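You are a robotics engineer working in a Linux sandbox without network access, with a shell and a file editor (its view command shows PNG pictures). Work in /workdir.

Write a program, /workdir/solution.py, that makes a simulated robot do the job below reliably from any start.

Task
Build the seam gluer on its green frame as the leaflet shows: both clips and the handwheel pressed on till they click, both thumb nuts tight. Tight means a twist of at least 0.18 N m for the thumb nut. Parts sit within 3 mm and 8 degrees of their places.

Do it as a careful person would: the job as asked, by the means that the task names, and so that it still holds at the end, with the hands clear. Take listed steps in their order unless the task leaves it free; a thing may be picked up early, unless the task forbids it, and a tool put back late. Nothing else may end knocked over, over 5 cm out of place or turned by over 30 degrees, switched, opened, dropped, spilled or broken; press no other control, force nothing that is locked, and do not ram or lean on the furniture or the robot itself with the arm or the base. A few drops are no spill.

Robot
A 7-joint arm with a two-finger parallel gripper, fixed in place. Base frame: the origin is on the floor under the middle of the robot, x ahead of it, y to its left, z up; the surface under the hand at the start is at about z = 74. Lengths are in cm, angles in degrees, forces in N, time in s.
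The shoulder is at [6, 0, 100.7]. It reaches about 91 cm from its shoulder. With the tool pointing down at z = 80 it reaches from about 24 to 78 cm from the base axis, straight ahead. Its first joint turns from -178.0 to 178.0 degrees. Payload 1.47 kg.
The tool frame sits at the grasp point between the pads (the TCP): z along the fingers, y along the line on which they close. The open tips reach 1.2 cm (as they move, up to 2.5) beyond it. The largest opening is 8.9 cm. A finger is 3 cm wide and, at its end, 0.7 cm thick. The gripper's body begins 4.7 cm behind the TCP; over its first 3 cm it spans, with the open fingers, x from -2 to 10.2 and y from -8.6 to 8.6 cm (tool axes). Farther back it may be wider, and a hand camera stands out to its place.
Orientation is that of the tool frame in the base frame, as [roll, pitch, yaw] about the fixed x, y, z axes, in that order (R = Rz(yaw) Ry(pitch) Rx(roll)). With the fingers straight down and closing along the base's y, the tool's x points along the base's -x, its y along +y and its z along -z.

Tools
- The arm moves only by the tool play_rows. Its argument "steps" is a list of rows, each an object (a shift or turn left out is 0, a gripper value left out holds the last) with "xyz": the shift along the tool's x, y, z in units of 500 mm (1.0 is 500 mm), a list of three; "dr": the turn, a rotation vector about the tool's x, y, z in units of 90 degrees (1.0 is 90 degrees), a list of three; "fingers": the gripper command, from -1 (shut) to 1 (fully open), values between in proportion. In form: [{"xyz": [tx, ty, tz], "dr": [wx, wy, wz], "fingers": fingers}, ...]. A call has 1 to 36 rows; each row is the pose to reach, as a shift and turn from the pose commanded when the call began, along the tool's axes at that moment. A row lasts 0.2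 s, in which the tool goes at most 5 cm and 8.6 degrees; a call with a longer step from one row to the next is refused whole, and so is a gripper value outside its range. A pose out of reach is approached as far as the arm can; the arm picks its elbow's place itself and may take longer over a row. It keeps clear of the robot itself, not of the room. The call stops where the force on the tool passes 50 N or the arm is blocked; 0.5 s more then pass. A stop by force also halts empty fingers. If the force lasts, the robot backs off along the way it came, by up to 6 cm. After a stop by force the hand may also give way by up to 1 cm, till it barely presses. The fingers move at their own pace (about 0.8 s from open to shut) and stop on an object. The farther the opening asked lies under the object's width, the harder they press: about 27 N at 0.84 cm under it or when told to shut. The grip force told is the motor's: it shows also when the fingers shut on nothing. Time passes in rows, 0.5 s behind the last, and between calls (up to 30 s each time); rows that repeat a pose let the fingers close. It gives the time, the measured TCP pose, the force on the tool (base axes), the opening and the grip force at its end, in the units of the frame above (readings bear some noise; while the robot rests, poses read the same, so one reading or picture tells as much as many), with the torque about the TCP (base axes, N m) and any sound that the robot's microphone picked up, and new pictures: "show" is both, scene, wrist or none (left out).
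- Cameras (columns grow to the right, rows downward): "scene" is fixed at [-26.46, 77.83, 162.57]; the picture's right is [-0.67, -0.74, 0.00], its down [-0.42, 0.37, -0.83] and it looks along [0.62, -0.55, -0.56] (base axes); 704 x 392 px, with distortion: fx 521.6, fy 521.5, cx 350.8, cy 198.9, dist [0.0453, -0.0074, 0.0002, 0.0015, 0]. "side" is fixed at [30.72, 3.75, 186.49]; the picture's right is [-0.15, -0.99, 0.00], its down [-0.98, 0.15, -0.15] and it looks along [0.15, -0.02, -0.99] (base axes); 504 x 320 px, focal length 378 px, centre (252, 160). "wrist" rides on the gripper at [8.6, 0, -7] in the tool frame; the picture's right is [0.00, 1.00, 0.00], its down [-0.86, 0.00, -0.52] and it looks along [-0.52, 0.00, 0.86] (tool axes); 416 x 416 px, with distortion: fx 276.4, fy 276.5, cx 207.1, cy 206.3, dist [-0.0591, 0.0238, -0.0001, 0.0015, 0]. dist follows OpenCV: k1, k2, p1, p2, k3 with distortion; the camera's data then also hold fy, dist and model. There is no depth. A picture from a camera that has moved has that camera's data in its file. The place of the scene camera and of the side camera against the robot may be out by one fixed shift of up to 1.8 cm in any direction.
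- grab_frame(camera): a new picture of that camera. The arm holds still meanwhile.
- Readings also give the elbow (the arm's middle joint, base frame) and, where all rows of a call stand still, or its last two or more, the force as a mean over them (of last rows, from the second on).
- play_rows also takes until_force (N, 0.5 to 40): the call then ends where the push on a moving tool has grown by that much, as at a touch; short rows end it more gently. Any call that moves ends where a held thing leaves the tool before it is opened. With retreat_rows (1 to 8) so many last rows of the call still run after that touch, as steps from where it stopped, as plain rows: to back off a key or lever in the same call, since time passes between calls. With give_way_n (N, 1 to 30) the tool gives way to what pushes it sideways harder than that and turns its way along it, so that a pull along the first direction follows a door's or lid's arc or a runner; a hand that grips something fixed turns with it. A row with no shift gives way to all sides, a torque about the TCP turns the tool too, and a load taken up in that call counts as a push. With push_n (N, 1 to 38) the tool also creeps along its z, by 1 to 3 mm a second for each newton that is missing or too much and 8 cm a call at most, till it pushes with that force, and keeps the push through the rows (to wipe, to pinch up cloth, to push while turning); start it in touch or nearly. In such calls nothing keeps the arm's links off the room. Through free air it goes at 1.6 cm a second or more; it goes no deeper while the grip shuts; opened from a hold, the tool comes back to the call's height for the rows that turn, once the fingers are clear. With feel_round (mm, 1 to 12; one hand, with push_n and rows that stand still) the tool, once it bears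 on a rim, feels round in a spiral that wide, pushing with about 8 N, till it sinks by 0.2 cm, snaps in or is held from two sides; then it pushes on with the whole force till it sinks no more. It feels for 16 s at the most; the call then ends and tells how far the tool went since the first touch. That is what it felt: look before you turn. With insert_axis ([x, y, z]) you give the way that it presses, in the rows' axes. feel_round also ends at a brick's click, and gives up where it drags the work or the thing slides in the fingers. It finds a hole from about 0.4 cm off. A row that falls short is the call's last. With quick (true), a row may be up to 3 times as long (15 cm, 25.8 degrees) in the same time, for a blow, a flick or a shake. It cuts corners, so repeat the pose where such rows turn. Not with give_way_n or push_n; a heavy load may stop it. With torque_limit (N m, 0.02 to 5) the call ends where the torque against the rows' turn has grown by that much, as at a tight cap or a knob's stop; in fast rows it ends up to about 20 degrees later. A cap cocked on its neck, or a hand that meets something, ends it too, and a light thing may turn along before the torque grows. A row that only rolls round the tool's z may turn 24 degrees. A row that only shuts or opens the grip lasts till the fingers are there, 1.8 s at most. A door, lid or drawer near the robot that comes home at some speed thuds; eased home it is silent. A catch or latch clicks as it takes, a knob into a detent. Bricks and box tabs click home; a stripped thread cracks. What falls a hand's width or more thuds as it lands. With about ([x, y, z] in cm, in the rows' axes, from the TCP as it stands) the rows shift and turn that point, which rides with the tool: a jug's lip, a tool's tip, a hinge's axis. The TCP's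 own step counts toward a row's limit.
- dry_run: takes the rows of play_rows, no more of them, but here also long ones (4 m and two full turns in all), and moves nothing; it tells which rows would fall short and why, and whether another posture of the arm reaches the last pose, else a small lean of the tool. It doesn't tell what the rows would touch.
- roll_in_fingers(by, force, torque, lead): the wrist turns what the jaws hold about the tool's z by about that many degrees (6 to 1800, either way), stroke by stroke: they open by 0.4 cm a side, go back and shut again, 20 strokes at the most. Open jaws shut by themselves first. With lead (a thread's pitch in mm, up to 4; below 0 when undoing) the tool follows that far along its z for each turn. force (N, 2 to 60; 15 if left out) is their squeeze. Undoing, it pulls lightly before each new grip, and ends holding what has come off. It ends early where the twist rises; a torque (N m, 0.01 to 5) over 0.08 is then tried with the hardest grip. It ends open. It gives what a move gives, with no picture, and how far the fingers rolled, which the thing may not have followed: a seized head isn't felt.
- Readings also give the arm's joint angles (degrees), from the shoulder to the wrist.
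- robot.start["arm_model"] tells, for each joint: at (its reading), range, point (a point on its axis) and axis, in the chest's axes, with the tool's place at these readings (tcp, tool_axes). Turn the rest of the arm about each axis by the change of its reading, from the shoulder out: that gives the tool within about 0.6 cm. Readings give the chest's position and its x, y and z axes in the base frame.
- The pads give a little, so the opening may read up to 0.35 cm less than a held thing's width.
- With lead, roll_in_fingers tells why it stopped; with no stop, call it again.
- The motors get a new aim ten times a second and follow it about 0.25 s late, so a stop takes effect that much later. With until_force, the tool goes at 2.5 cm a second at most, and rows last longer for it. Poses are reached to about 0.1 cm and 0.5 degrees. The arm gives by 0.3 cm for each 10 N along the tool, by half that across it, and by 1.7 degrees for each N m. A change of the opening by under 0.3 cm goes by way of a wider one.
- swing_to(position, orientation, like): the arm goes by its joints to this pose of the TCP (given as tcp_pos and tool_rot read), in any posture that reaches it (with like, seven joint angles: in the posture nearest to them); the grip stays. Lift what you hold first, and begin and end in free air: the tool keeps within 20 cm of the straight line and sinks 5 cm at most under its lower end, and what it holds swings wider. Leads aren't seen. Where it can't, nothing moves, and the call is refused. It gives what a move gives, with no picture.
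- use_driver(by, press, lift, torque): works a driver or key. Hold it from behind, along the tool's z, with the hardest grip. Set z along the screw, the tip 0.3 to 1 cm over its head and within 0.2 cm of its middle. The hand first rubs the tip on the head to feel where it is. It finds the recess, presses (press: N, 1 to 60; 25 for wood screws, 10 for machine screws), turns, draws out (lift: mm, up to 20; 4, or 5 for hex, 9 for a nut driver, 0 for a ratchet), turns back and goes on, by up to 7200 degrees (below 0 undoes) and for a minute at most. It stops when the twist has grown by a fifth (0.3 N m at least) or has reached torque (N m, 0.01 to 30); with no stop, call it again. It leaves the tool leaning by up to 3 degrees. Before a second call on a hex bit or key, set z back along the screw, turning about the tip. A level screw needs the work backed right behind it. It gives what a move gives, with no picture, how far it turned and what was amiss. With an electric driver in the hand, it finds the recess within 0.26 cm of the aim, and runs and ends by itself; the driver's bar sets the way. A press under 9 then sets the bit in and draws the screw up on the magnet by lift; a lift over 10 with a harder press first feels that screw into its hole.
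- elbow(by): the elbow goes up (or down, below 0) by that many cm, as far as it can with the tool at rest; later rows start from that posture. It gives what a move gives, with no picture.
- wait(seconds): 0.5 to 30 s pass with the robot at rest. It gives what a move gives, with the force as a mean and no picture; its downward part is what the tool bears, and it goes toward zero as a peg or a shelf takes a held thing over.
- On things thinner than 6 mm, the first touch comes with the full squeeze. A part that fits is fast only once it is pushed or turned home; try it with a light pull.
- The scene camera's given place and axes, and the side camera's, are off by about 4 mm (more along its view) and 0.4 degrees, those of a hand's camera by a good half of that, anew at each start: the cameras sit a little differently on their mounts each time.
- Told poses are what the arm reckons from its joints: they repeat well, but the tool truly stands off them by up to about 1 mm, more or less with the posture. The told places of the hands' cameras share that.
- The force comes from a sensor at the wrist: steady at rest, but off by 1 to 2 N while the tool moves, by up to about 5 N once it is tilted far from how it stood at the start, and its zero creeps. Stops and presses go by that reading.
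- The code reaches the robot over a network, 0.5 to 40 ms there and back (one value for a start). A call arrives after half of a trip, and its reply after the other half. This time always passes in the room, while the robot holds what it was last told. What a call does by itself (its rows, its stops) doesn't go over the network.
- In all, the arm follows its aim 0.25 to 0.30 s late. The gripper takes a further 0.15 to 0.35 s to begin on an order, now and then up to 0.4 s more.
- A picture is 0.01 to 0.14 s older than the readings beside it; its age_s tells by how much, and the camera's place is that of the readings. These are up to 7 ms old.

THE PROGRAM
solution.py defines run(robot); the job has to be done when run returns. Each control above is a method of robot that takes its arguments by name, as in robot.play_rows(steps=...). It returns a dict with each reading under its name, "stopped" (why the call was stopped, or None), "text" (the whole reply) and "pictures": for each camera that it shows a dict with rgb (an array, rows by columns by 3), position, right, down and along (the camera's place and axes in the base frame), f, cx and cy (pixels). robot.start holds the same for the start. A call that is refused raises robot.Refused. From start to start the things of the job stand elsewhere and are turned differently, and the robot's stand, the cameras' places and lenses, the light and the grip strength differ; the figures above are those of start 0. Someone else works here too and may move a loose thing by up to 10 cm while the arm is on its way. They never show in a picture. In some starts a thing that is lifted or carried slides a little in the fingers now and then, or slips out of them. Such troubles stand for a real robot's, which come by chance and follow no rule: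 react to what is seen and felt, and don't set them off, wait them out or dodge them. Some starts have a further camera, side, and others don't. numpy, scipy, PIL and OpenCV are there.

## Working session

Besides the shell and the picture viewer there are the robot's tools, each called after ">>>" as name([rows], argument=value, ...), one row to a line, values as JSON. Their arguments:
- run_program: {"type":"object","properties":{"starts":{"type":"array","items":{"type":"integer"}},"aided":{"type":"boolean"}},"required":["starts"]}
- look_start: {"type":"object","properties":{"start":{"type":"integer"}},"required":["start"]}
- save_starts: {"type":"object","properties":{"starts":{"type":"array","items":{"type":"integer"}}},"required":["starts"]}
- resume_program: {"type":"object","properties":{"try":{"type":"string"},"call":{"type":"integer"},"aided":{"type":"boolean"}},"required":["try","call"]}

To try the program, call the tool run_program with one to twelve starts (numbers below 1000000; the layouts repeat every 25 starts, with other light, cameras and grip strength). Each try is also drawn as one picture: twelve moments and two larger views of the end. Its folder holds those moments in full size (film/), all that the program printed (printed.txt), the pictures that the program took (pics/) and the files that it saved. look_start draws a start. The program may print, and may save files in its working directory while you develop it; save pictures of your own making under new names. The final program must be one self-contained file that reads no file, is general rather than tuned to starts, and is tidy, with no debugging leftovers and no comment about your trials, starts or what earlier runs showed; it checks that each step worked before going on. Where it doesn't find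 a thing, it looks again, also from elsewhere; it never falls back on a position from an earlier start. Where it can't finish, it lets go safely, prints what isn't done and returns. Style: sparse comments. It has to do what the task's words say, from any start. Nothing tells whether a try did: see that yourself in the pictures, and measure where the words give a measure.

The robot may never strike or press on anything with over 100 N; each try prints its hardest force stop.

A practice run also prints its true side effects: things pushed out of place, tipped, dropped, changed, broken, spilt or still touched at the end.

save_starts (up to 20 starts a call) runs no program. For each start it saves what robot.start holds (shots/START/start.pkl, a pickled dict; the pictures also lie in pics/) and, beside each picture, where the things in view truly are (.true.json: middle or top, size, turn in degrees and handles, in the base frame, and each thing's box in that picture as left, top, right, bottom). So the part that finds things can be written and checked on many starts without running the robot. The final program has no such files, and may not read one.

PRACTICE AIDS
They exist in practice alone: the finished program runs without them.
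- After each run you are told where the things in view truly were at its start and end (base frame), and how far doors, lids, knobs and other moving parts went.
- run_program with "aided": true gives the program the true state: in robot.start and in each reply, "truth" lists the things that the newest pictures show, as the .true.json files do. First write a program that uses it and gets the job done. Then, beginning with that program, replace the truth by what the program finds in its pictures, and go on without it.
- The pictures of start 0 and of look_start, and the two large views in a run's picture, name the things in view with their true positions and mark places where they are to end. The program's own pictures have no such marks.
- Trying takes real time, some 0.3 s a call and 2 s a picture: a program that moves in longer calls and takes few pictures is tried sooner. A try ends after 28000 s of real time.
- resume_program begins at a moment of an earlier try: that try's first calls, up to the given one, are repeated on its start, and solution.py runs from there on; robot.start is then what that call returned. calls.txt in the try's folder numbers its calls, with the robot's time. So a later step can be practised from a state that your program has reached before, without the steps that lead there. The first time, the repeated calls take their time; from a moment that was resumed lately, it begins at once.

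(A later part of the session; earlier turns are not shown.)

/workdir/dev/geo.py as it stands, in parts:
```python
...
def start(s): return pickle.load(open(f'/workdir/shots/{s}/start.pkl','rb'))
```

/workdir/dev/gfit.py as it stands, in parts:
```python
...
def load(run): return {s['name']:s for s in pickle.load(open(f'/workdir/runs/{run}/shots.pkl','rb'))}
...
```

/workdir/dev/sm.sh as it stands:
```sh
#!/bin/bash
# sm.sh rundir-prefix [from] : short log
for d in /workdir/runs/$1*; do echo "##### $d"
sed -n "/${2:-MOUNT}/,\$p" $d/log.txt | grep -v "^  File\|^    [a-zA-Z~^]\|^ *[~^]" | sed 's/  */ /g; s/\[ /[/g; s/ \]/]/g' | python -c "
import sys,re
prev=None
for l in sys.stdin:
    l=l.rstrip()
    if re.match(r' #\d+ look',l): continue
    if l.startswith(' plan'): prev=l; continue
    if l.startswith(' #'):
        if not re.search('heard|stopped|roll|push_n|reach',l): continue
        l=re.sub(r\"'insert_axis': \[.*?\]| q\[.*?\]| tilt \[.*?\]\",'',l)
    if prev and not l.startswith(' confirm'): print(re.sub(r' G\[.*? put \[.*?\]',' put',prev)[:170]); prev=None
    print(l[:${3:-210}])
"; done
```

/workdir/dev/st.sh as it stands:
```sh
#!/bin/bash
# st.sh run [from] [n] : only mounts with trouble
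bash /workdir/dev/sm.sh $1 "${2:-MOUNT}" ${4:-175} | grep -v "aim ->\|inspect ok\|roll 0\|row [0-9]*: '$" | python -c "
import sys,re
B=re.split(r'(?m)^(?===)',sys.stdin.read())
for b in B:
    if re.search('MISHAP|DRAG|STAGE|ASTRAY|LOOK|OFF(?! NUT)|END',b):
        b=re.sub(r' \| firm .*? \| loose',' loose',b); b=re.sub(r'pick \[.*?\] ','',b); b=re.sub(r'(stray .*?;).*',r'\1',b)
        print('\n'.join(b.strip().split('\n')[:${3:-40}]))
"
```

```bash
cd /workdir/dev; bash st.sh 028_start5 MOUNT 22 200 | cut -c1-210 | head -150
```

```text
== MOUNT LOW (0, -7.42, 4.0) after call 61 real 280 robot 126
 confirm 0.82 moved [-0.08 -0.06 -0.] 179.7 T-E [0.03 0.05 0.03]
 plan LOW at [39.27 -1.85 74.87] cost 3.0 yaw 86.0 tilt [0. -0.] w1.92 put yaw -0.1 tilt [0. -0.] drop 0.3 direct
 MISHAP the grip on the low bronze bearing failed
 confirm 0.81 moved [-0.12 0.07 -0.07] 0.2 T-E [0.04 -0.1 0.03]
 plan LOW at [73.26 33.5 74.87] cost 5.0 yaw -98.3 tilt [21.8 -3.2] w1.92 put yaw -0.1 tilt [0.1 22.] drop 0.3 direct
 held 0.70 slid [-0.04 -0. 0.01] 0.2 loose 0.76 [0.07 -0.01 -0.17] 0.6 T-E [0.13 0.04 0.07]
== MOUNT LOW (0, 7.42, 4.0) after call 85 real 360 robot 193
 confirm LOST
 plan LOW at [39.27 -1.85 74.87] cost 3.0 yaw 86.0 tilt [0. -0.] w1.92 put yaw -0.1 tilt [0. -0.] drop 0.3 direct
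 MISHAP the low bronze bearing isn't where it was
 LOOK FOR LOW
 stray [-16.12 12.37 0.05] r[-1.1 1.7 78.1] 0.77 T-E [-0.01 -0.01 -0.02];
 stray [-16.12 12.45 0.03] r[0.7 -0.1 78.9] 0.77 T-E [-0.01 -0.05 0.01];
 confirm 0.79 moved [0.04 -0.04 -0.03] 1.1 T-E [-0.05 -0.01 0.03]
 plan LOW at [40.95 5.71 74.87] cost 3.0 yaw 77.9 tilt [0. 0.] w1.92 put yaw -0.1 tilt [0. -0.] drop 0.3 direct
 INJECT at [-7.31 9.7 20.5] yaw 35.2 tilt [0. -0.]
 #112 t260 play 4 -> [-2.91 8.36 20.44] yaw 14.1 F[0.1 0. 0.2] w3.40 heard: thud
 MISHAP injected drop
 LOOK FOR LOW
 stray [-7.06 25.52 0.] r[0. 0. 54.7] 0.80 T-E [0. -0.01 0.03];
 stray [-7.1 25.46 0.01] r[-0.3 -0. 53.9] 0.78 T-E [0.05 0.05 0.03];
 confirm 0.82 moved [-0.02 -0.02 -0.01] 0.7 T-E [0.07 0.07 0.03]
 plan LOW at [49.93 18.73 74.87] cost 3.0 yaw 54.4 tilt [-0. -0.] w1.92 put yaw -0.1 tilt [0. -0.] drop 0.3 direct
 held 0.71 slid [-0.03 -0.02 -0.] 0.1 loose 0.75 [0. -0.03 -0.07] 0.7 T-E [0.03 0.08 0.08]
== MOUNT STEEL (0, 0, 5.8) after call 142 real 539 robot 333
 confirm 0.61 moved [0.07 0.02 0.19] 0.2 T-E [-0.03 0.02 0.02]
 plan STEEL at [49.43 -31.32 77.48] cost 1.2 yaw -90.4 tilt [-0.3 0.] w4.43 put yaw -90.1 tilt [0. -0.] drop 0.0 direct
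 INJECT at [-2.15 -6.69 20.5] yaw -90.1 tilt [0. -0.]
 MISHAP injected drop
 LOOK FOR STEEL
 stray [1.74 -1.7 6.09] r[-31.5 -8.5 23.3] 0.36 T-E [-0.2 0.09 0.25];
 stray [1.44 -1.62 6.32] r[-27.8 -7.5 27.7] 0.62 T-E [0.02 0. 0.09];
 confirm 0.64 moved [-0.07 0.02 0.04] 0.2 T-E [0.09 -0.02 0.05]
 plan STEEL at [58.81 -9.18 80.85] cost 2.6 yaw -61.9 tilt [-5.6 -3.6] w4.43 put yaw -90.1 tilt [22. -0.1] drop 0.0 direct
 held 0.56 slid [0. -0.01 -0.01] 0.1 loose 0.61 [0.01 -0.02 -0.06] 0.5 T-E [-0.02 -0.09 -0.06]
 OFF PAN [-0.4 -0.07 0.33]
== MOUNT ROD (2.78, 0, 6.6) after call 183 real 679 robot 430
 confirm 0.68 moved [-0.03 0.03 -0.01] 0.1 T-E [0.01 0.07 0.04]
 plan ROD at [63.39 -29.17 77.36] cost 5.5 yaw -90.2 tilt [-0.1 0.] w1.21 put yaw -90.1 tilt [0. -0.] drop 1.2 direct
 held 0.60 slid [-0.02 -0.01 -0.01] 0.2 loose 0.64 [-0.04 -0.02 -0.07] 0.2 T-E [0.01 0.01 0.09]
 OFF PAN [-0.4 -0.07 0.33]
== MOUNT TALL (0, -7.42, 5.83) after call 198 real 717 robot 459
 confirm 0.83 moved [-0.13 -0.12 -0.04] 179.0 T-E [0.09 0.08 0.03]
 plan TALL at [62.11 14.52 75.87] cost 0.0 yaw -37.4 tilt [-0. 0.] w1.92 put yaw -0.1 tilt [0. -0.] drop 0.0 direct
 held 0.73 slid [-0.04 -0.01 -0.] 0.1 loose 0.81 [0.06 -0.02 -0.14] 0.6 T-E [0.05 0.08 0.14]
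 OFF PAN [-0.4 -0.07 0.33]
== MOUNT TALL (0, 7.42, 5.83) after call 213 real 759 robot 499
 confirm 0.91 moved [0.05 -0.01 -0.05] 0.1 T-E [-0.01 0.03 0.03]
 plan TALL at [58.21 20.07 75.87] cost 0.0 yaw 87.3 tilt [0. -0.] w1.92 put yaw -0.1 tilt [0. -0.] drop 0.0 direct
 #222 t516 play 16 -> [0.78 21.79 20.3] yaw 63.9 F[0. -0.4 0.] w0.00 heard: thud | stopped in row 8: the held thing left the tool; the commanded pose is now the measured one
 MISHAP a move fell short (stopped in row 8: the held thing left the tool; the commanded pose is now the measured one)
 LOOK FOR TALL
 stray [0.63 26.89 0.03] r[0.2 0. 87.3] 0.78 T-E [0.01 -0.06 -0.];
 stray [0.66 26.84 0.] r[-0.2 -0.1 87.2] 0.80 T-E [-0.02 -0.02 0.03];
 confirm 0.89 moved [0.01 -0.06 -0.01] 0.6 T-E [-0.03 0.04 0.03]
 plan TALL at [57.73 20.06 75.87] cost 0.0 yaw 87.6 tilt [0. 0.] w1.92 put yaw -0.1 tilt [0. -0.] drop 0.0 direct
 held 0.70 slid [-0.02 0.01 -0.] 0.2 loose 0.77 [0.11 0.02 -0.15] 0.6 T-E [0.06 0.03 0.03]
 OFF PAN [-0.4 -0.07 0.33]
== MOUNT RUBBER (0, 0, 9.6) after call 251 real 857 robot 582
 confirm 0.77 moved [-0.02 -0.01 0.04] 0.5 T-E [0.01 0.06 -0.12]
 plan RUBBER at [56.89 -30.26 77.62] cost 0.0 yaw -90.2 tilt [-0.9 0.] w3.22 put yaw -90.1 tilt [0. -0.] drop 0.0 direct
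 INJECT at [0.05 0.01 15.22] yaw -89.7 tilt [-0.1 0.2]
 MISHAP injected drop
 LOOK FOR RUBBER
 stray [-0.02 0.06 9.51] r[-0.4 0. 0.1] 0.66 T-E [0.02 -0.03 0.12];
 stray [0.03 -0. 9.59] r[-0.1 0. 0.3] 0.68 T-E [-0.03 0.03 0.04];
 confirm 0.73 moved [-0.03 0.06 -0.07] 0.4 T-E [-0. -0.03 0.11]
 plan RUBBER at [57. -6.67 83.49] cost 0.0 yaw -89.9 tilt [0.3 0.] w3.22 put yaw -90.1 tilt [0. -0.] drop 0.0 direct
 held 0.49 slid [-0. 0.07 -0.18] 0.7 loose 0.61 [-0. 0.07 -0.18] 0.7 T-E [0.05 -0.06 0.02]
 OFF PAN [-0.4 -0.07 0.33]
== MOUNT BLOCK (0, -7.42, 9.67) after call 292 real 990 robot 672
 confirm 0.74 moved [0.09 0.08 -0.] 0.2 T-E [0. 0.05 -0.01]
 plan BLOCK at [68.5 11.85 75.01] cost 0.6 yaw 31.4 tilt [0. 0.] w1.92 put yaw -0.1 tilt [0. -0.] drop 0.0 direct
 INJECT at [0.02 -7.44 17.24] yaw 0.1 tilt [0.1 -0.]
 MISHAP injected drop
 LOOK FOR BLOCK
 stray [-1.54 -7.11 11.17] r[33.1 85. 127.4] 0.62 T-E [-0.01 0.04 -0.];
 stray [-1.55 -7.09 11.18] r[32.7 84.6 126.8] 0.58 T-E [-0.01 0.03 -0.01];
 confirm 0.64 moved [-0.06 -0.07 -0.17] 0.5 T-E [0.06 0.1 0.16]
 plan BLOCK at [55.94 -13.1 85.34] cost 16.9 yaw -121.5 tilt [-23.3 21.7] w3.20 put yaw 0.0 tilt [-0. 22.] drop 0.1 STAGE
 held 0.77 slid [-0.49 0. 0.18] 0.1 loose 0.88 [-0.17 -0. -0.08] 0.6 T-E [0.62 0.02 0.2]
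 held 0.77 slid [0.01 -0. -0.01] 0.0 loose 0.88 [0.32 -0.01 -0.27] 0.5 T-E [0.64 0.01 0.21]
 LOOK FOR BLOCK
 stray [-19.97 -13.46 0.] r[-0.1 0.1 -89.5] 0.75 T-E [0. 0.05 -0.01];
 stray [-19.95 -13.48 0.01] r[0.2 -0.4 -89.7] 0.74 T-E [-0.01 0.06 -0.02];
 confirm 0.76 moved [-0.04 -0.01 -0.01] 0.4 T-E [0.03 0.07 -0.01]
 plan BLOCK at [36.97 -20.17 75.01] cost 0.6 yaw -89.9 tilt [-0. 0.] w1.92 put yaw -0.1 tilt [0. -0.] drop 0.0 direct
 held 0.61 slid [-0.03 0.01 0.] 0.4 loose 0.61 [-0.14 0.03 0.08] 0.1 T-E [0.03 0.05 0.08]
 OFF PAN [-0.4 -0.07 0.33]
== MOUNT BLOCK (0, 7.42, 9.67) after call 364 real 1292 robot 891
 confirm 0.75 moved [0. -0.02 -0.03] 179.5 T-E [-0.04 0.03 -0.01]
 plan BLOCK at [41.24 19.97 75.01] cost 0.6 yaw -34.2 tilt [-0. -0.] w1.92 put yaw -0.1 tilt [0. -0.] drop 0.0 direct
 held 0.45 slid [-0.06 -0.07 0.61] 2.1 loose 0.70 [-0.06 -0.07 0.61] 2.1 T-E [0.09 0.01 0.05]
 held 0.67 slid [0. -0. -0.] 0.1 loose 0.69 [0.01 -0.01 -0.01] 0.7 T-E [0.07 0.11 0.07]
 OFF PAN [-0.4 -0.07 0.33]
== MOUNT CLIP (0, -7.42, 11.83) after call 380 real 1337 robot 934
 confirm 0.83 moved [-0.03 0.08 -0.02] 179.9
 plan CLIP at [71.11 -21.38 74.67] cost 0.5 yaw -72.5 tilt [-0. -0.] w1.80 put yaw -0.1 tilt [0. -0.] drop 0.0 direct
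 held 0.70 slid [-0.01 -0.02 -0.] 0.1 loose 0.71 [-0.02 -0.04 -0.] 0.4
 #392 t924 play 9 {'until_force': 25} -> [-0.06 -7.43 14.71] yaw -0.1 F[-6.1 0.4 11.5] w1.80 heard: snap
 OFF PAN [-0.4 -0.07 0.33]
== MOUNT CLIP (0, 7.42, 11.83) after call 396 real 1373 robot 970
 confirm 0.77 moved [-0.02 0.04 -0.01] 0.4 T-E [0.01 0.05 0.03]
 plan CLIP at [71.69 -31.95 74.67] cost 4.7 yaw -30.2 tilt [-3. -5.2] w4.80 put yaw -90.1 tilt [-6. 0.] drop 0.0 direct
 #404 t944 play 13 -> [5.07 -4.92 19.41] yaw -63.7 F[1.4 1.2 2.2] w0.00 heard: thud | stopped in row 10: the held thing left the tool; the commanded pose is now the measured one
 MISHAP a move fell short (stopped in row 10: the held thing left the tool; the commanded pose is now the measured one)
 LOOK FOR CLIP
 stray [9.77 -19.91 1.32] r[85.1 -10.1 -28.4] 0.71 T-E [0.06 0.09 0.05];
 stray [9.81 -19.76 1.34] r[85.2 -9.8 -28.9] 0.69 T-E [0.02 -0.06 0.03];
 confirm 0.81 moved [-0.05 -0.02 0.] 0.1 T-E [0.07 -0.04 0.03]
 plan CLIP at [66.43 -27.16 75.37] cost 25.8 yaw -24.8 tilt [-2.7 7.1] w1.40 put yaw 60.0 tilt [5.2 -3.] drop 0.0 STAGE
 held 0.70 slid [0. 0. 0.] 0.0 loose 0.76 [-0.01 -0.01 0.02] 0.8 T-E [0. 0.08 0.06]
 LOOK FOR CLIP
 stray [-21.72 -13.13 0.92] r[81.3 47.1 46.7] 0.74 T-E [0.05 -0.05 0.03];
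 stray [-21.67 -13.17 0.93] r[79.7 46.5 46.6] 0.79 T-E [-0.01 0. -0.];
 confirm 0.67 moved [-0.07 0.01 -0.04] 1.3 T-E [0.06 -0.01 0.03]
 plan CLIP at [35.84 -20.19 74.87] cost 18.0 yaw -30.0 tilt [15. 26.] w4.80 put yaw 30.0 tilt [26. -45.] drop 0.0 STAGE
 held 0.79 slid [-0.01 0. -0.01] 0.1 loose 0.79 [-0.02 0.01 -0.01] 0.3 T-E [-0.11 0.01 0.06]
 LOOK FOR CLIP
 stray [-21.2 -13.47 0.03] r[-0.5 -0.3 -59.7] 0.85 ;
 stray [-21.22 -13.44 0.] r[0. 0. -59.9] 0.88 ;
 confirm 0.84 moved [-0.01 -0.05 -0.] 0.1
 plan CLIP at [35.75 -20.17 74.67] cost 0.6 yaw -60.0 tilt [0. 0.] w1.80 put yaw -0.1 tilt [0. -0.] drop 0.0 direct
```

```bash
cd /workdir/runs; d=$(ls -d 028_start4*); ls $d | head -30; grep -n "#5[4-7][0-9] " $d/log.txt | cut -c1-330 | head -50; head -c 1500 $d/calls.txt
```

```text
calls.txt
film
film.png
log.txt
looks.pkl
pics
printed.txt
solution.py
state111.pkl
state126.pkl
state141.pkl
state155.pkl
state195.pkl
state261.pkl
state359.pkl
state390.pkl
state50.pkl
state521.pkl
state570.pkl
state65.pkl
state80.pkl
state96.pkl
730:   #540 look
731:   #541 t1176 play 15  -> [-6.18 21.16 27.75] yaw -24.5 tilt [-13.  -28.9] F[-0.2 -0.4  0.2] w8.89 q[-73 -52  65  92] 
732:   #542 look
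733:   #543 t1182 play 26  -> [-17.76  24.78  26.81] yaw 108.1 tilt [28.4  9.3] F[-0.5 -0.6 -0.1] w8.89 q[-66 -50  76 -32] 
734:   #544 look
735:   #545 t1184 play 5  -> [-26.46  20.86  27.14] yaw 126.5 tilt [31.1 22.7] F[-0.2 -0.8 -0.5] w8.89 q[-62 -41  83 -46] 
736:   #546 look
737:   #547 t1190 play 28  -> [-19.88  34.15  24.66] yaw -15.6 tilt [ -7.5 -27.9] F[-0.1 -0.4  0.1] w8.89 q[-57 -38  61  97] 
738:   #548 look
740:   #549 t1205 play 19  -> [  2.56 -34.25  21.67] yaw -37.4 tilt [-17.1 -22. ] F[-0.1 -0.4 -0.1] w8.89 q[-87 -83  66  54] 
741:   #550 look
742:   #551 t1207 play 5  -> [  6.69 -25.86  21.55] yaw -14.2 tilt [ -6.9 -27. ] F[-0.1 -0.4 -0.1] w8.89 q[-86 -81  63  36] 
743:   #552 look
744:   #553 t1209 play 5  -> [  9.28 -17.48  21.54] yaw 7.4 tilt [  3.7 -27.7] F[-0.4 -0.8  0.2] w8.89 q[-84 -77  63  19] 
745:   #554 look
748:   #555 t1222 play 14  -> [ 12.83 -36.06  11.05] yaw 91.1 tilt [ 6.8 -9.9] F[ 0.3  0.2 -0.4] w5.69 q[ -94  -72   84 -100] 
749:   #556 look
752:   #557 t1227 play 1  -> [ 12.76 -36.09  11.06] yaw 89.4 tilt [ 5.7 -9.8] F[-0.5 -0.3 -0.2] w5.69 q[-94 -73  83 -97] 
753:   #558 t1230 play 12 {'until_force': 6} -> [ 13.81 -36.09   5.22] yaw 89.4 tilt [ 5.7 -9.9] F[-0.4 -0.3 -0.1] w5.69 q[-97 -75  79 -98] 
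754:   #559 t1232 play 6 {'until_force': 5} -> [ 14.   -36.06   4.25] yaw 89.4 tilt [ 5.6 -9.9] F[-0.1 -0.4 -0.2] w5.69 q[-97 -75  78 -99] 
755:   #560 t1233 play 2  -> [ 13.99 -36.1    4.2 ] yaw 89.5 tilt [  5.8 -10.1] F[-0.2 -0.4 -0.1] w4.10 q[-97 -75  78 -99] 
756:   #561 t1235 play 5  -> [ 12.78 -36.05  11.15] yaw 89.5 tilt [  5.8 -10.1] F[-0.3 -0.7 -0.5] w4.10 q[-94 -72  83 -97] 
757:   #562 t1238 play 9  -> [  0.03 -17.05  17.47] yaw 89.9 tilt [ 6.2 -0.1] F[-0.4 -0.4 -0.5] w4.10 q[-82 -64  91 -66] 
758:   #563 look
760:   #564 t1240 play 4  -> [ -0.01 -14.33   7.47] yaw 90.0 tilt [ 5.9 -0.3] F[-0.3 -0.7 -0.4] w4.10 q[-91 -73  82 -62] 
762:   #565 t1243 play 10 {'until_force': 7} -> [ -0.02 -11.86   7.48] yaw 90.0 tilt [ 5.8 -0.3] F[-0.1 -0.6 -1.5] w4.10 q[-91 -73  81 -59] 
763:   #566 t1245 play 9 {'until_force': 25} -> [  0.03 -11.35   7.44] yaw 89.5 tilt [ 5.6 -0.3] F[-0.3 -8.8 -1.6] w4.10 q[-92 -73  81 -58] heard: snap
764:   #567 t1246 play 4  -> [  0.04 -11.36   7.43] yaw 89.6 tilt [ 5.7 -0.3] F[ 0.2 -3.5 -2.1] w4.10 q[-92 -73  81 -58] 
765:   #568 t1248 play 2  -> [ -0.02 -11.25   7.54] yaw 89.9 tilt [ 6.  -0.1] F[-0.3 -0.6 -0.2] w4.68 q[-91 -73  81 -58] 
766:   #569 t1249 play 5  -> [ -0.01 -11.26  14.47] yaw 89.9 tilt [ 5.9 -0.1] F[ 0.1 -0.7 -0.2] w4.68 q[-84 -66  87 -59] 
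767:   #570 look
771:   #571 t1250 play 2  -> [  0.   -11.26  19.62] yaw 89.8 tilt [ 0.2 -0. ] F[-0.1 -0.8 -0.7] w4.68 q[-80 -65  93 -58] 
772:   #572 t1254 play 15  -> [ 8.11 27.47 19.56] yaw 64.1 tilt [-0.  -0.1] F[-0.4 -0.6  0.1] w5.50 q[-92 -72  99 -12] out of reach, approached as far as the arm can: row 11 (row 11: joint 1 at its end (1 is at the shoulder); short by 1.6 cm and 1.0 degrees)
775:   #573 t1256 play 4  -> [12.02 36.28 11.57] yaw 62.9 tilt [16.4 -8.6] F[-0.2 -0.4 -0.5] w5.50 q[-90 -82  75  -8] out of reach, approached as far as the arm can: row 4 (row 4: joint 1 at its end (1 is at the shoulder); short by 2.4 cm and 3.0 degrees)
777:   #574 t1257 play 7  -> [11.99 36.32 12.87] yaw 62.9 tilt [16.5 -8.8] F[-0.2 -0.6 -0.2] w5.50 q[-92 -79  74  -8] out of reach, approached as far as the arm can: row 2 (row 2: joint 1 at its end (1 is at the shoulder); short by 1.0 cm and 0.0 degrees)
779:   #575 t1258 play 1  -> [12.08 36.67 12.33] yaw 62.9 tilt [17.4 -9.1] F[-0.5 -0.5 -0.3] w5.50 q[-89 -83  74  -8] out of reach, approached as far as the arm can: row 1 (row 1: joint 1 at its end (1 is at the shoulder); short by 2.6 cm and 3.0 degrees)
781:   #576 t1259 play 6  -> [12.13 36.49 13.6 ] yaw 62.9 tilt [17.4 -9.1] F[-0.2 -0.6 -0.1] w5.50 q[-89 -82  75  -8] out of reach, approached as far as the arm can: row 2 (row 2: joint 1 at its end (1 is at the shoulder); short by 1.1 cm and 0.0 degrees)
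783:   #577 t1261 play 1  -> [12.75 37.32 11.19] yaw 62.5 tilt [ 19.2 -10.3] F[-0.5 -0.4  0.1] w5.50 q[-90 -83  71  -8] out of reach, approached as far as the arm can: row 1 (row 1: joint 1 at its end (1 is at the shoulder); short by 1.0 cm and 1.0 degrees)
785:   #578 t1263 play 7  -> [12.73 37.22 12.4 ] yaw 62.0 tilt [ 19.3 -10.7] F[-0.1 -0.5 -0.4] w5.50 q[-90 -83  71  -7] out of reach, approached as far as the arm can: row 2 (row 2: joint 1 at its end (1 is at the shoulder); short by 1.1 cm and 0.0 degrees)
787:   #579 t1264 play 1  -> [12.83 37.35 11.62] yaw 62.0 tilt [ 19.3 -10.7] F[-0.1 -0.7 -0.2] w5.50 q[-90 -83  71  -7] out of reach, approached as far as the arm can: row 1 (row 1: joint 1 at its end (1 is at the shoulder); short by 1.5 cm and 0.0 degrees)
1 3.5 s swing_to
2 6.8 s play_rows
3 6.8 s grab_frame
4 9.1 s play_rows
5 9.1 s grab_frame
6 10.7 s play_rows
7 10.7 s grab_frame
8 12.4 s play_rows
9 12.4 s grab_frame
10 14.0 s play_rows
11 14.0 s grab_frame
12 15.6 s play_rows
13 15.6 s grab_frame
14 17.9 s play_rows
15 17.9 s grab_frame
16 19.5 s play_rows
17 19.5 s grab_frame
18 21.4 s play_rows
19 21.4 s grab_frame
20 23.3 s play_rows
21 23.3 s grab_frame
22 33.1 s play_rows
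23 33.1 s grab_frame
24 35.5 s play_rows
25 35.5 s grab_frame
26 38.0 s play_rows
27 38.0 s grab_frame
28 39.5 s play_rows
29 39.5 s grab_frame
30 42.4 s play_rows
31 42.5 s grab_frame
32 44.6 s play_rows
33 44.6 s grab_frame
34 52.0 s play_rows
35 52.0 s grab_frame
36 57.6 s play_rows
37 57.6 s grab_frame
38 61.1 s play_rows
39 61.2 s grab_frame
40 65.2 s play_rows
41 65.3 s grab_frame
42 67.8 s play_rows
43 67.8 s grab_frame
44 73.7 s play_rows
45 73.7 s grab_frame
46 110.2 s play_rows
47 110.2 s grab_frame
48 118.0 s play_rows
49 118.9 s play_rows
50 119.0 s grab_frame
51 140.3 s play_rows
52 140.3 s grab_frame
53 143.2 s play_rows
54 146.3 s play_rows
55 148.0 s play_rows
56 150.1 s play_rows
57 151.6 s play_rows
58 154.7 s play_rows
59 154.7 s grab_frame
60 155.7 s play_rows
61 162.4 s play_rows
62 163.7 s play_rows
63 165.0 s play_rows
64 166.6 s play_rows
65 166.6 s grab_frame
66 172.0 s play_rows
67 172.0 s grab_frame
68 175.8 s play_rows
69 178.9 s play_rows
70 180.7 s play_rows
71 182.2 s play_rows
72 183.7 s play_rows
73 188.3 s play_rows
```

```bash
cd /workdir/runs; for d in 026_* 027_* 028_*; do echo -n "$d: "; grep -o "#[0-9]* .* q\[ *-\?[0-9]*" $d/log.txt | sed 's/.*q\[ *//' | awk '{a[NR]=$1} END{for(i=1;i<=NR;i+=int(NR/24)+1) printf "%d ", a[i]; print ""}'; done; python - <<'E'
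import pickle,glob
s=pickle.load(open(glob.glob('/workdir/shots/0/start.pkl')[0],'rb'))
print(s['arm_model']); print(s.keys()); print(s['text'])
E
```

```text
026_start12: 2 12 5 8 6 0 15 22 20 21 7 8 -8 20 -4 18 76 59 58 90 37 57 10 2 
026_start13: 4 -19 -13 4 10 1 38 27 41 22 23 17 22 3 16 9 -5 -31 -16 25 12 62 63 72 
026_start14: -4 -14 11 26 9 -11 -7 17 32 16 -4 -20 9 24 8 -13 
026_start15: -4 7 9 -4 0 28 14 22 1 25 32 17 130 140 114 132 131 117 134 153 125 117 140 117 
027_start13: 4 -4 -10 7 13 -16 -13 -7 17 -29 -31 -24 -57 -22 -54 -25 10 10 -26 -8 -19 -12 -4 -6 
027_start14: -4 -39 0 -7 14 -5 12 6 12 -39 -25 -29 -5 -24 -36 -15 3 -12 -14 4 2 -4 -14 12 
027_start16: 2 9 -32 -60 -97 -86 -72 -119 -46 -68 -42 -35 -35 -58 -88 -29 -22 -15 -32 -34 -47 -40 0 21 
027_start17: 3 26 -4 -6 -21 -15 24 49 90 74 82 92 110 83 75 72 55 82 74 55 104 39 72 
028_start3: -3 6 -1 1 -9 30 32 16 23 34 115 125 136 123 146 136 31 62 130 34 36 18 74 
028_start4: -1 -1 4 -7 -21 -6 -18 7 -9 -2 11 13 -14 13 -27 -48 -110 -122 -116 -100 -96 -91 -92 -92 
028_start5: -1 -10 11 1 -12 3 0 22 -9 1 9 22 14 23 22 4 -3 3 27 26 26 5 11 30 
028_start8: -1 22 -12 5 12 -6 -29 -36 -48 -51 -48 -56 -32 -45 -24 -37 -18 -30 -13 -20 
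{'at': [-30.17, -11.04, -10.72, 102.21, -2.04, 88.65, 139.36], 'range': [[-175.0, 175.0], [-116.0, 118.0], [-175.0, 175.0], [-3.0, 181.0], [-175.0, 175.0], [-95.0, 178.0], [-175.0, 175.0]], 'point': [[6.0, 0.0, 0.0], [6.0, 0.0, 0.0], [1.15, 2.82, 28.76], [5.03, -0.57, 29.75], [30.97, -23.2, 36.68], [30.97, -23.2, 36.68], [36.74, -28.15, 26.98]], 'axis': [[0.0, 0.0, 1.0], [0.5026, 0.8645, 0.0], [-0.1656, 0.0963, 0.9815], [0.6517, 0.7577, 0.0356], [0.7585, -0.6513, -0.0236], [0.6514, 0.7587, 0.0001], [0.0, 0.0001, -1.0]], 'slides': [False, False, False, False, False, False, False], 'tcp': [36.74, -28.15, 12.0], 'tool_axes': [[-1.0, 0.0002, 0.0], [0.0002, 1.0, 0.0001], [0.0, 0.0001, -1.0]]}
dict_keys(['stopped', 'text', 'time_s', 'tcp_pos', 'tool_rot', 'contact_force', 'ft_torque', 'gripper_width', 'grip_force', 'joint angles', 'elbow', 'chest position', 'chest axes', 'pictures', 'arm_model'])
time_s: 0.0
tcp_pos: [36.75, -28.17, 112.69]
tool_rot: [-180.0, 0.0, -180.0]
contact_force: [0.0, 0.0, 0.0]
ft_torque: [0.0, 0.0, 0.0]
gripper_width: 8.88
grip_force: 0.0
joint angles: [-30.2, -11.0, -10.7, 102.2, -2.0, 88.7, 139.4]
elbow: [5.0, -0.58, 130.4]
chest position: [-0.01, -0.0, 100.71]
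chest axes: [[1.0, -0.0004, 0.0], [0.0004, 1.0, 0.0], [0.0, 0.0, 1.0]]
```

```bash
cd /workdir/dev; bash st.sh 028_start5 "MOUNT CLIP (0, 7.42" 120 220 | cut -c1-230 | sed -n '24,75p'
```

```text
 held 0.52 slid [-0.12 0.01 -0.33] 0.8 loose 0.73 [-0.12 0.01 -0.33] 0.8 T-E [0.03 0.05 0.01]
 held 0.58 slid [-0.21 0.01 -0.01] 0.1 loose 0.68 [-0.11 0. -0.16] 0.8 T-E [0.17 0.04 0.2]
 MISHAP the orange clip doesn't go in
 LOOK FOR CLIP
 stray [-20.9 -13.57 0.] r[-0.1 0. -29.5] 0.88 T-E [0.03 0.04 0.03];
 stray [-20.89 -13.57 0.03] r[-1.1 0.1 -29.7] 0.83 T-E [0.01 0.04 0.01];
 confirm 0.86 moved [-0.01 -0. -0.02] 1.1 T-E [0.02 0.04 0.03]
 plan CLIP at [36.08 -20.24 74.67] cost 0.6 yaw -29.7 tilt [-0. -0.] w1.80 put yaw -0.1 tilt [0. -0.] drop 0.0 direct
 held 0.70 slid [-0.02 0. 0.] 0.3 loose 0.71 [-0.09 0.01 0.05] 0.4 T-E [-0.01 -0. 0.05]
 held 0.55 slid [-0.17 -0. -0.22] 1.1 loose 0.71 [-0.17 -0. -0.22] 1.1 T-E [0.07 0.02 0.03]
 held 0.54 slid [-0.08 -0. -0.26] 0.6 loose 0.68 [-0.08 -0. -0.26] 0.5 T-E [0.1 0.04 0.03]
 MISHAP the orange clip doesn't go in
 LOOK FOR CLIP
 stray [-21.04 -13.42 0.02] r[-0.6 0.3 -30.4] 0.90 ;
 stray [-21.02 -13.41 0.01] r[-0. 0.1 -30.3] 0.82 ;
 confirm 0.85 moved [-0.02 -0.02 -0.] 0.1
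 plan CLIP at [35.93 -20.1 74.67] cost 0.6 yaw -30.5 tilt [-0. -0.] w1.80 put yaw -0.1 tilt [0. -0.] drop 0.0 direct
 held 0.63 slid [0.03 -0.02 0.] 0.1 loose 0.71 [-0.08 -0.04 0.19] 0.4 T-E [0.03 0.1 -0.07]
 held 0.53 slid [-0.26 -0.02 -0.17] 1.5 loose 0.70 [-0.26 -0.02 -0.17] 1.5 T-E [0.06 0.02 0.11]
 held 0.53 slid [-0.12 -0.01 -0.25] 1.4 loose 0.72 [-0.12 -0.01 -0.25] 1.4 T-E [0.12 0.02 0.05]
 MISHAP the orange clip doesn't go in
 #619 t1379 play 11 -> [-20.81 -13.68 12.4] yaw -29.8 F[-0.1 -0.3 0.6] w1.80 heard: thud
 LOOK FOR CLIP
 stray [-20.94 -13.53 0.02] r[-0.7 0.1 -29.7] 0.90 ;
 stray [-20.93 -13.53 0.02] r[-0.9 -0. -29.7] 0.84 ;
 confirm 0.85 moved [-0.02 -0.05 -0.02] 0.8
 plan CLIP at [36.03 -20.25 74.67] cost 0.6 yaw -29.9 tilt [-0. -0.] w1.80 put yaw -0.1 tilt [0. -0.] drop 0.0 direct
 held 0.68 slid [-0.03 -0.02 -0.] 0.0 loose 0.71 [-0.1 -0.04 0.04] 0.8 T-E [0.02 0.07 0.09]
 held 0.51 slid [-0.17 -0.02 -0.25] 1.3 loose 0.67 [-0.17 -0.02 -0.25] 1.3 T-E [0.11 0.08 0.09]
 held 0.46 slid [-0.08 0. -0.43] 0.7 loose 0.66 [-0.08 0. -0.43] 0.7 T-E [-0.02 0.09 0.01]
 MISHAP the orange clip has slid too far
 LOOK FOR CLIP
 stray [-21.08 -13.31 0.02] r[-0.3 0.3 -29.1] 0.90 ;
 stray [-21.06 -13.34 0.02] r[-0.9 0.1 -29.1] 0.85 ;
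 confirm 0.86 moved [0.04 -0.07 -0.02] 0.9
 plan CLIP at [35.96 -20.08 74.67] cost 0.6 yaw -29.5 tilt [-0. -0.] w1.80 put yaw -0.1 tilt [0. -0.] drop 0.0 direct
 held 0.68 slid [-0.06 0. -0.] 0.2 loose 0.69 [-0.16 0. 0.05] 0.6 T-E [0.02 0.05 0.1]
 held 0.53 slid [-0.14 0. -0.25] 1.3 loose 0.70 [-0.14 0. -0.25] 1.3 T-E [0.12 0.02 0.08]
 held 0.49 slid [-0.21 -0. -0.4] 1.0 loose 0.67 [-0.21 -0. -0.4] 1.0 T-E [0.12 -0.02 0.05]
 MISHAP the orange clip has slid too far
 LOOK FOR CLIP
 stray [-20.89 -13.4 0.02] r[-0. 0. -29.6] 0.89 T-E [0.02 -0.03 0.01];
 stray [-20.91 -13.38 0.02] r[-0.9 0.2 -29.7] 0.85 T-E [0.03 -0.05 0.02];
 confirm 0.85 moved [-0. -0.04 -0.01] 0.9 T-E [0.04 -0.01 0.03]
 plan CLIP at [36.06 -20.09 74.67] cost 0.6 yaw -29.9 tilt [-0. -0.] w1.80 put yaw -0.1 tilt [0. -0.] drop 0.0 direct
 held 0.45 slid [-0.07 -0.03 0.39] 0.5 loose 0.70 [-0.07 -0.03 0.39] 0.5 T-E [0.1 0.01 0.11]
 held 0.56 slid [-0.16 -0. -0.18] 1.6 loose 0.71 [-0.16 -0. -0.18] 1.6 T-E [0.09 0.06 0.17]
 held 0.38 slid [-0.03 0. -0.4] 3.8 loose 0.56 [-0.03 0. -0.4] 3.8 T-E [0.05 0.07 0.33]
 held 0.54 slid [-0.02 -0. -0.3] 6.0 loose 0.67 [-0.02 -0. -0.3] 6.0 T-E [0.04 0.01 0.03]
 held 0.69 slid [-0. -0. 0.] 0.0 loose 0.68 [-0.01 -0. 0.01] 0.1 T-E [0.1 0.03 0.08]
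 MISHAP the orange clip doesn't go in
 LOOK FOR CLIP
```

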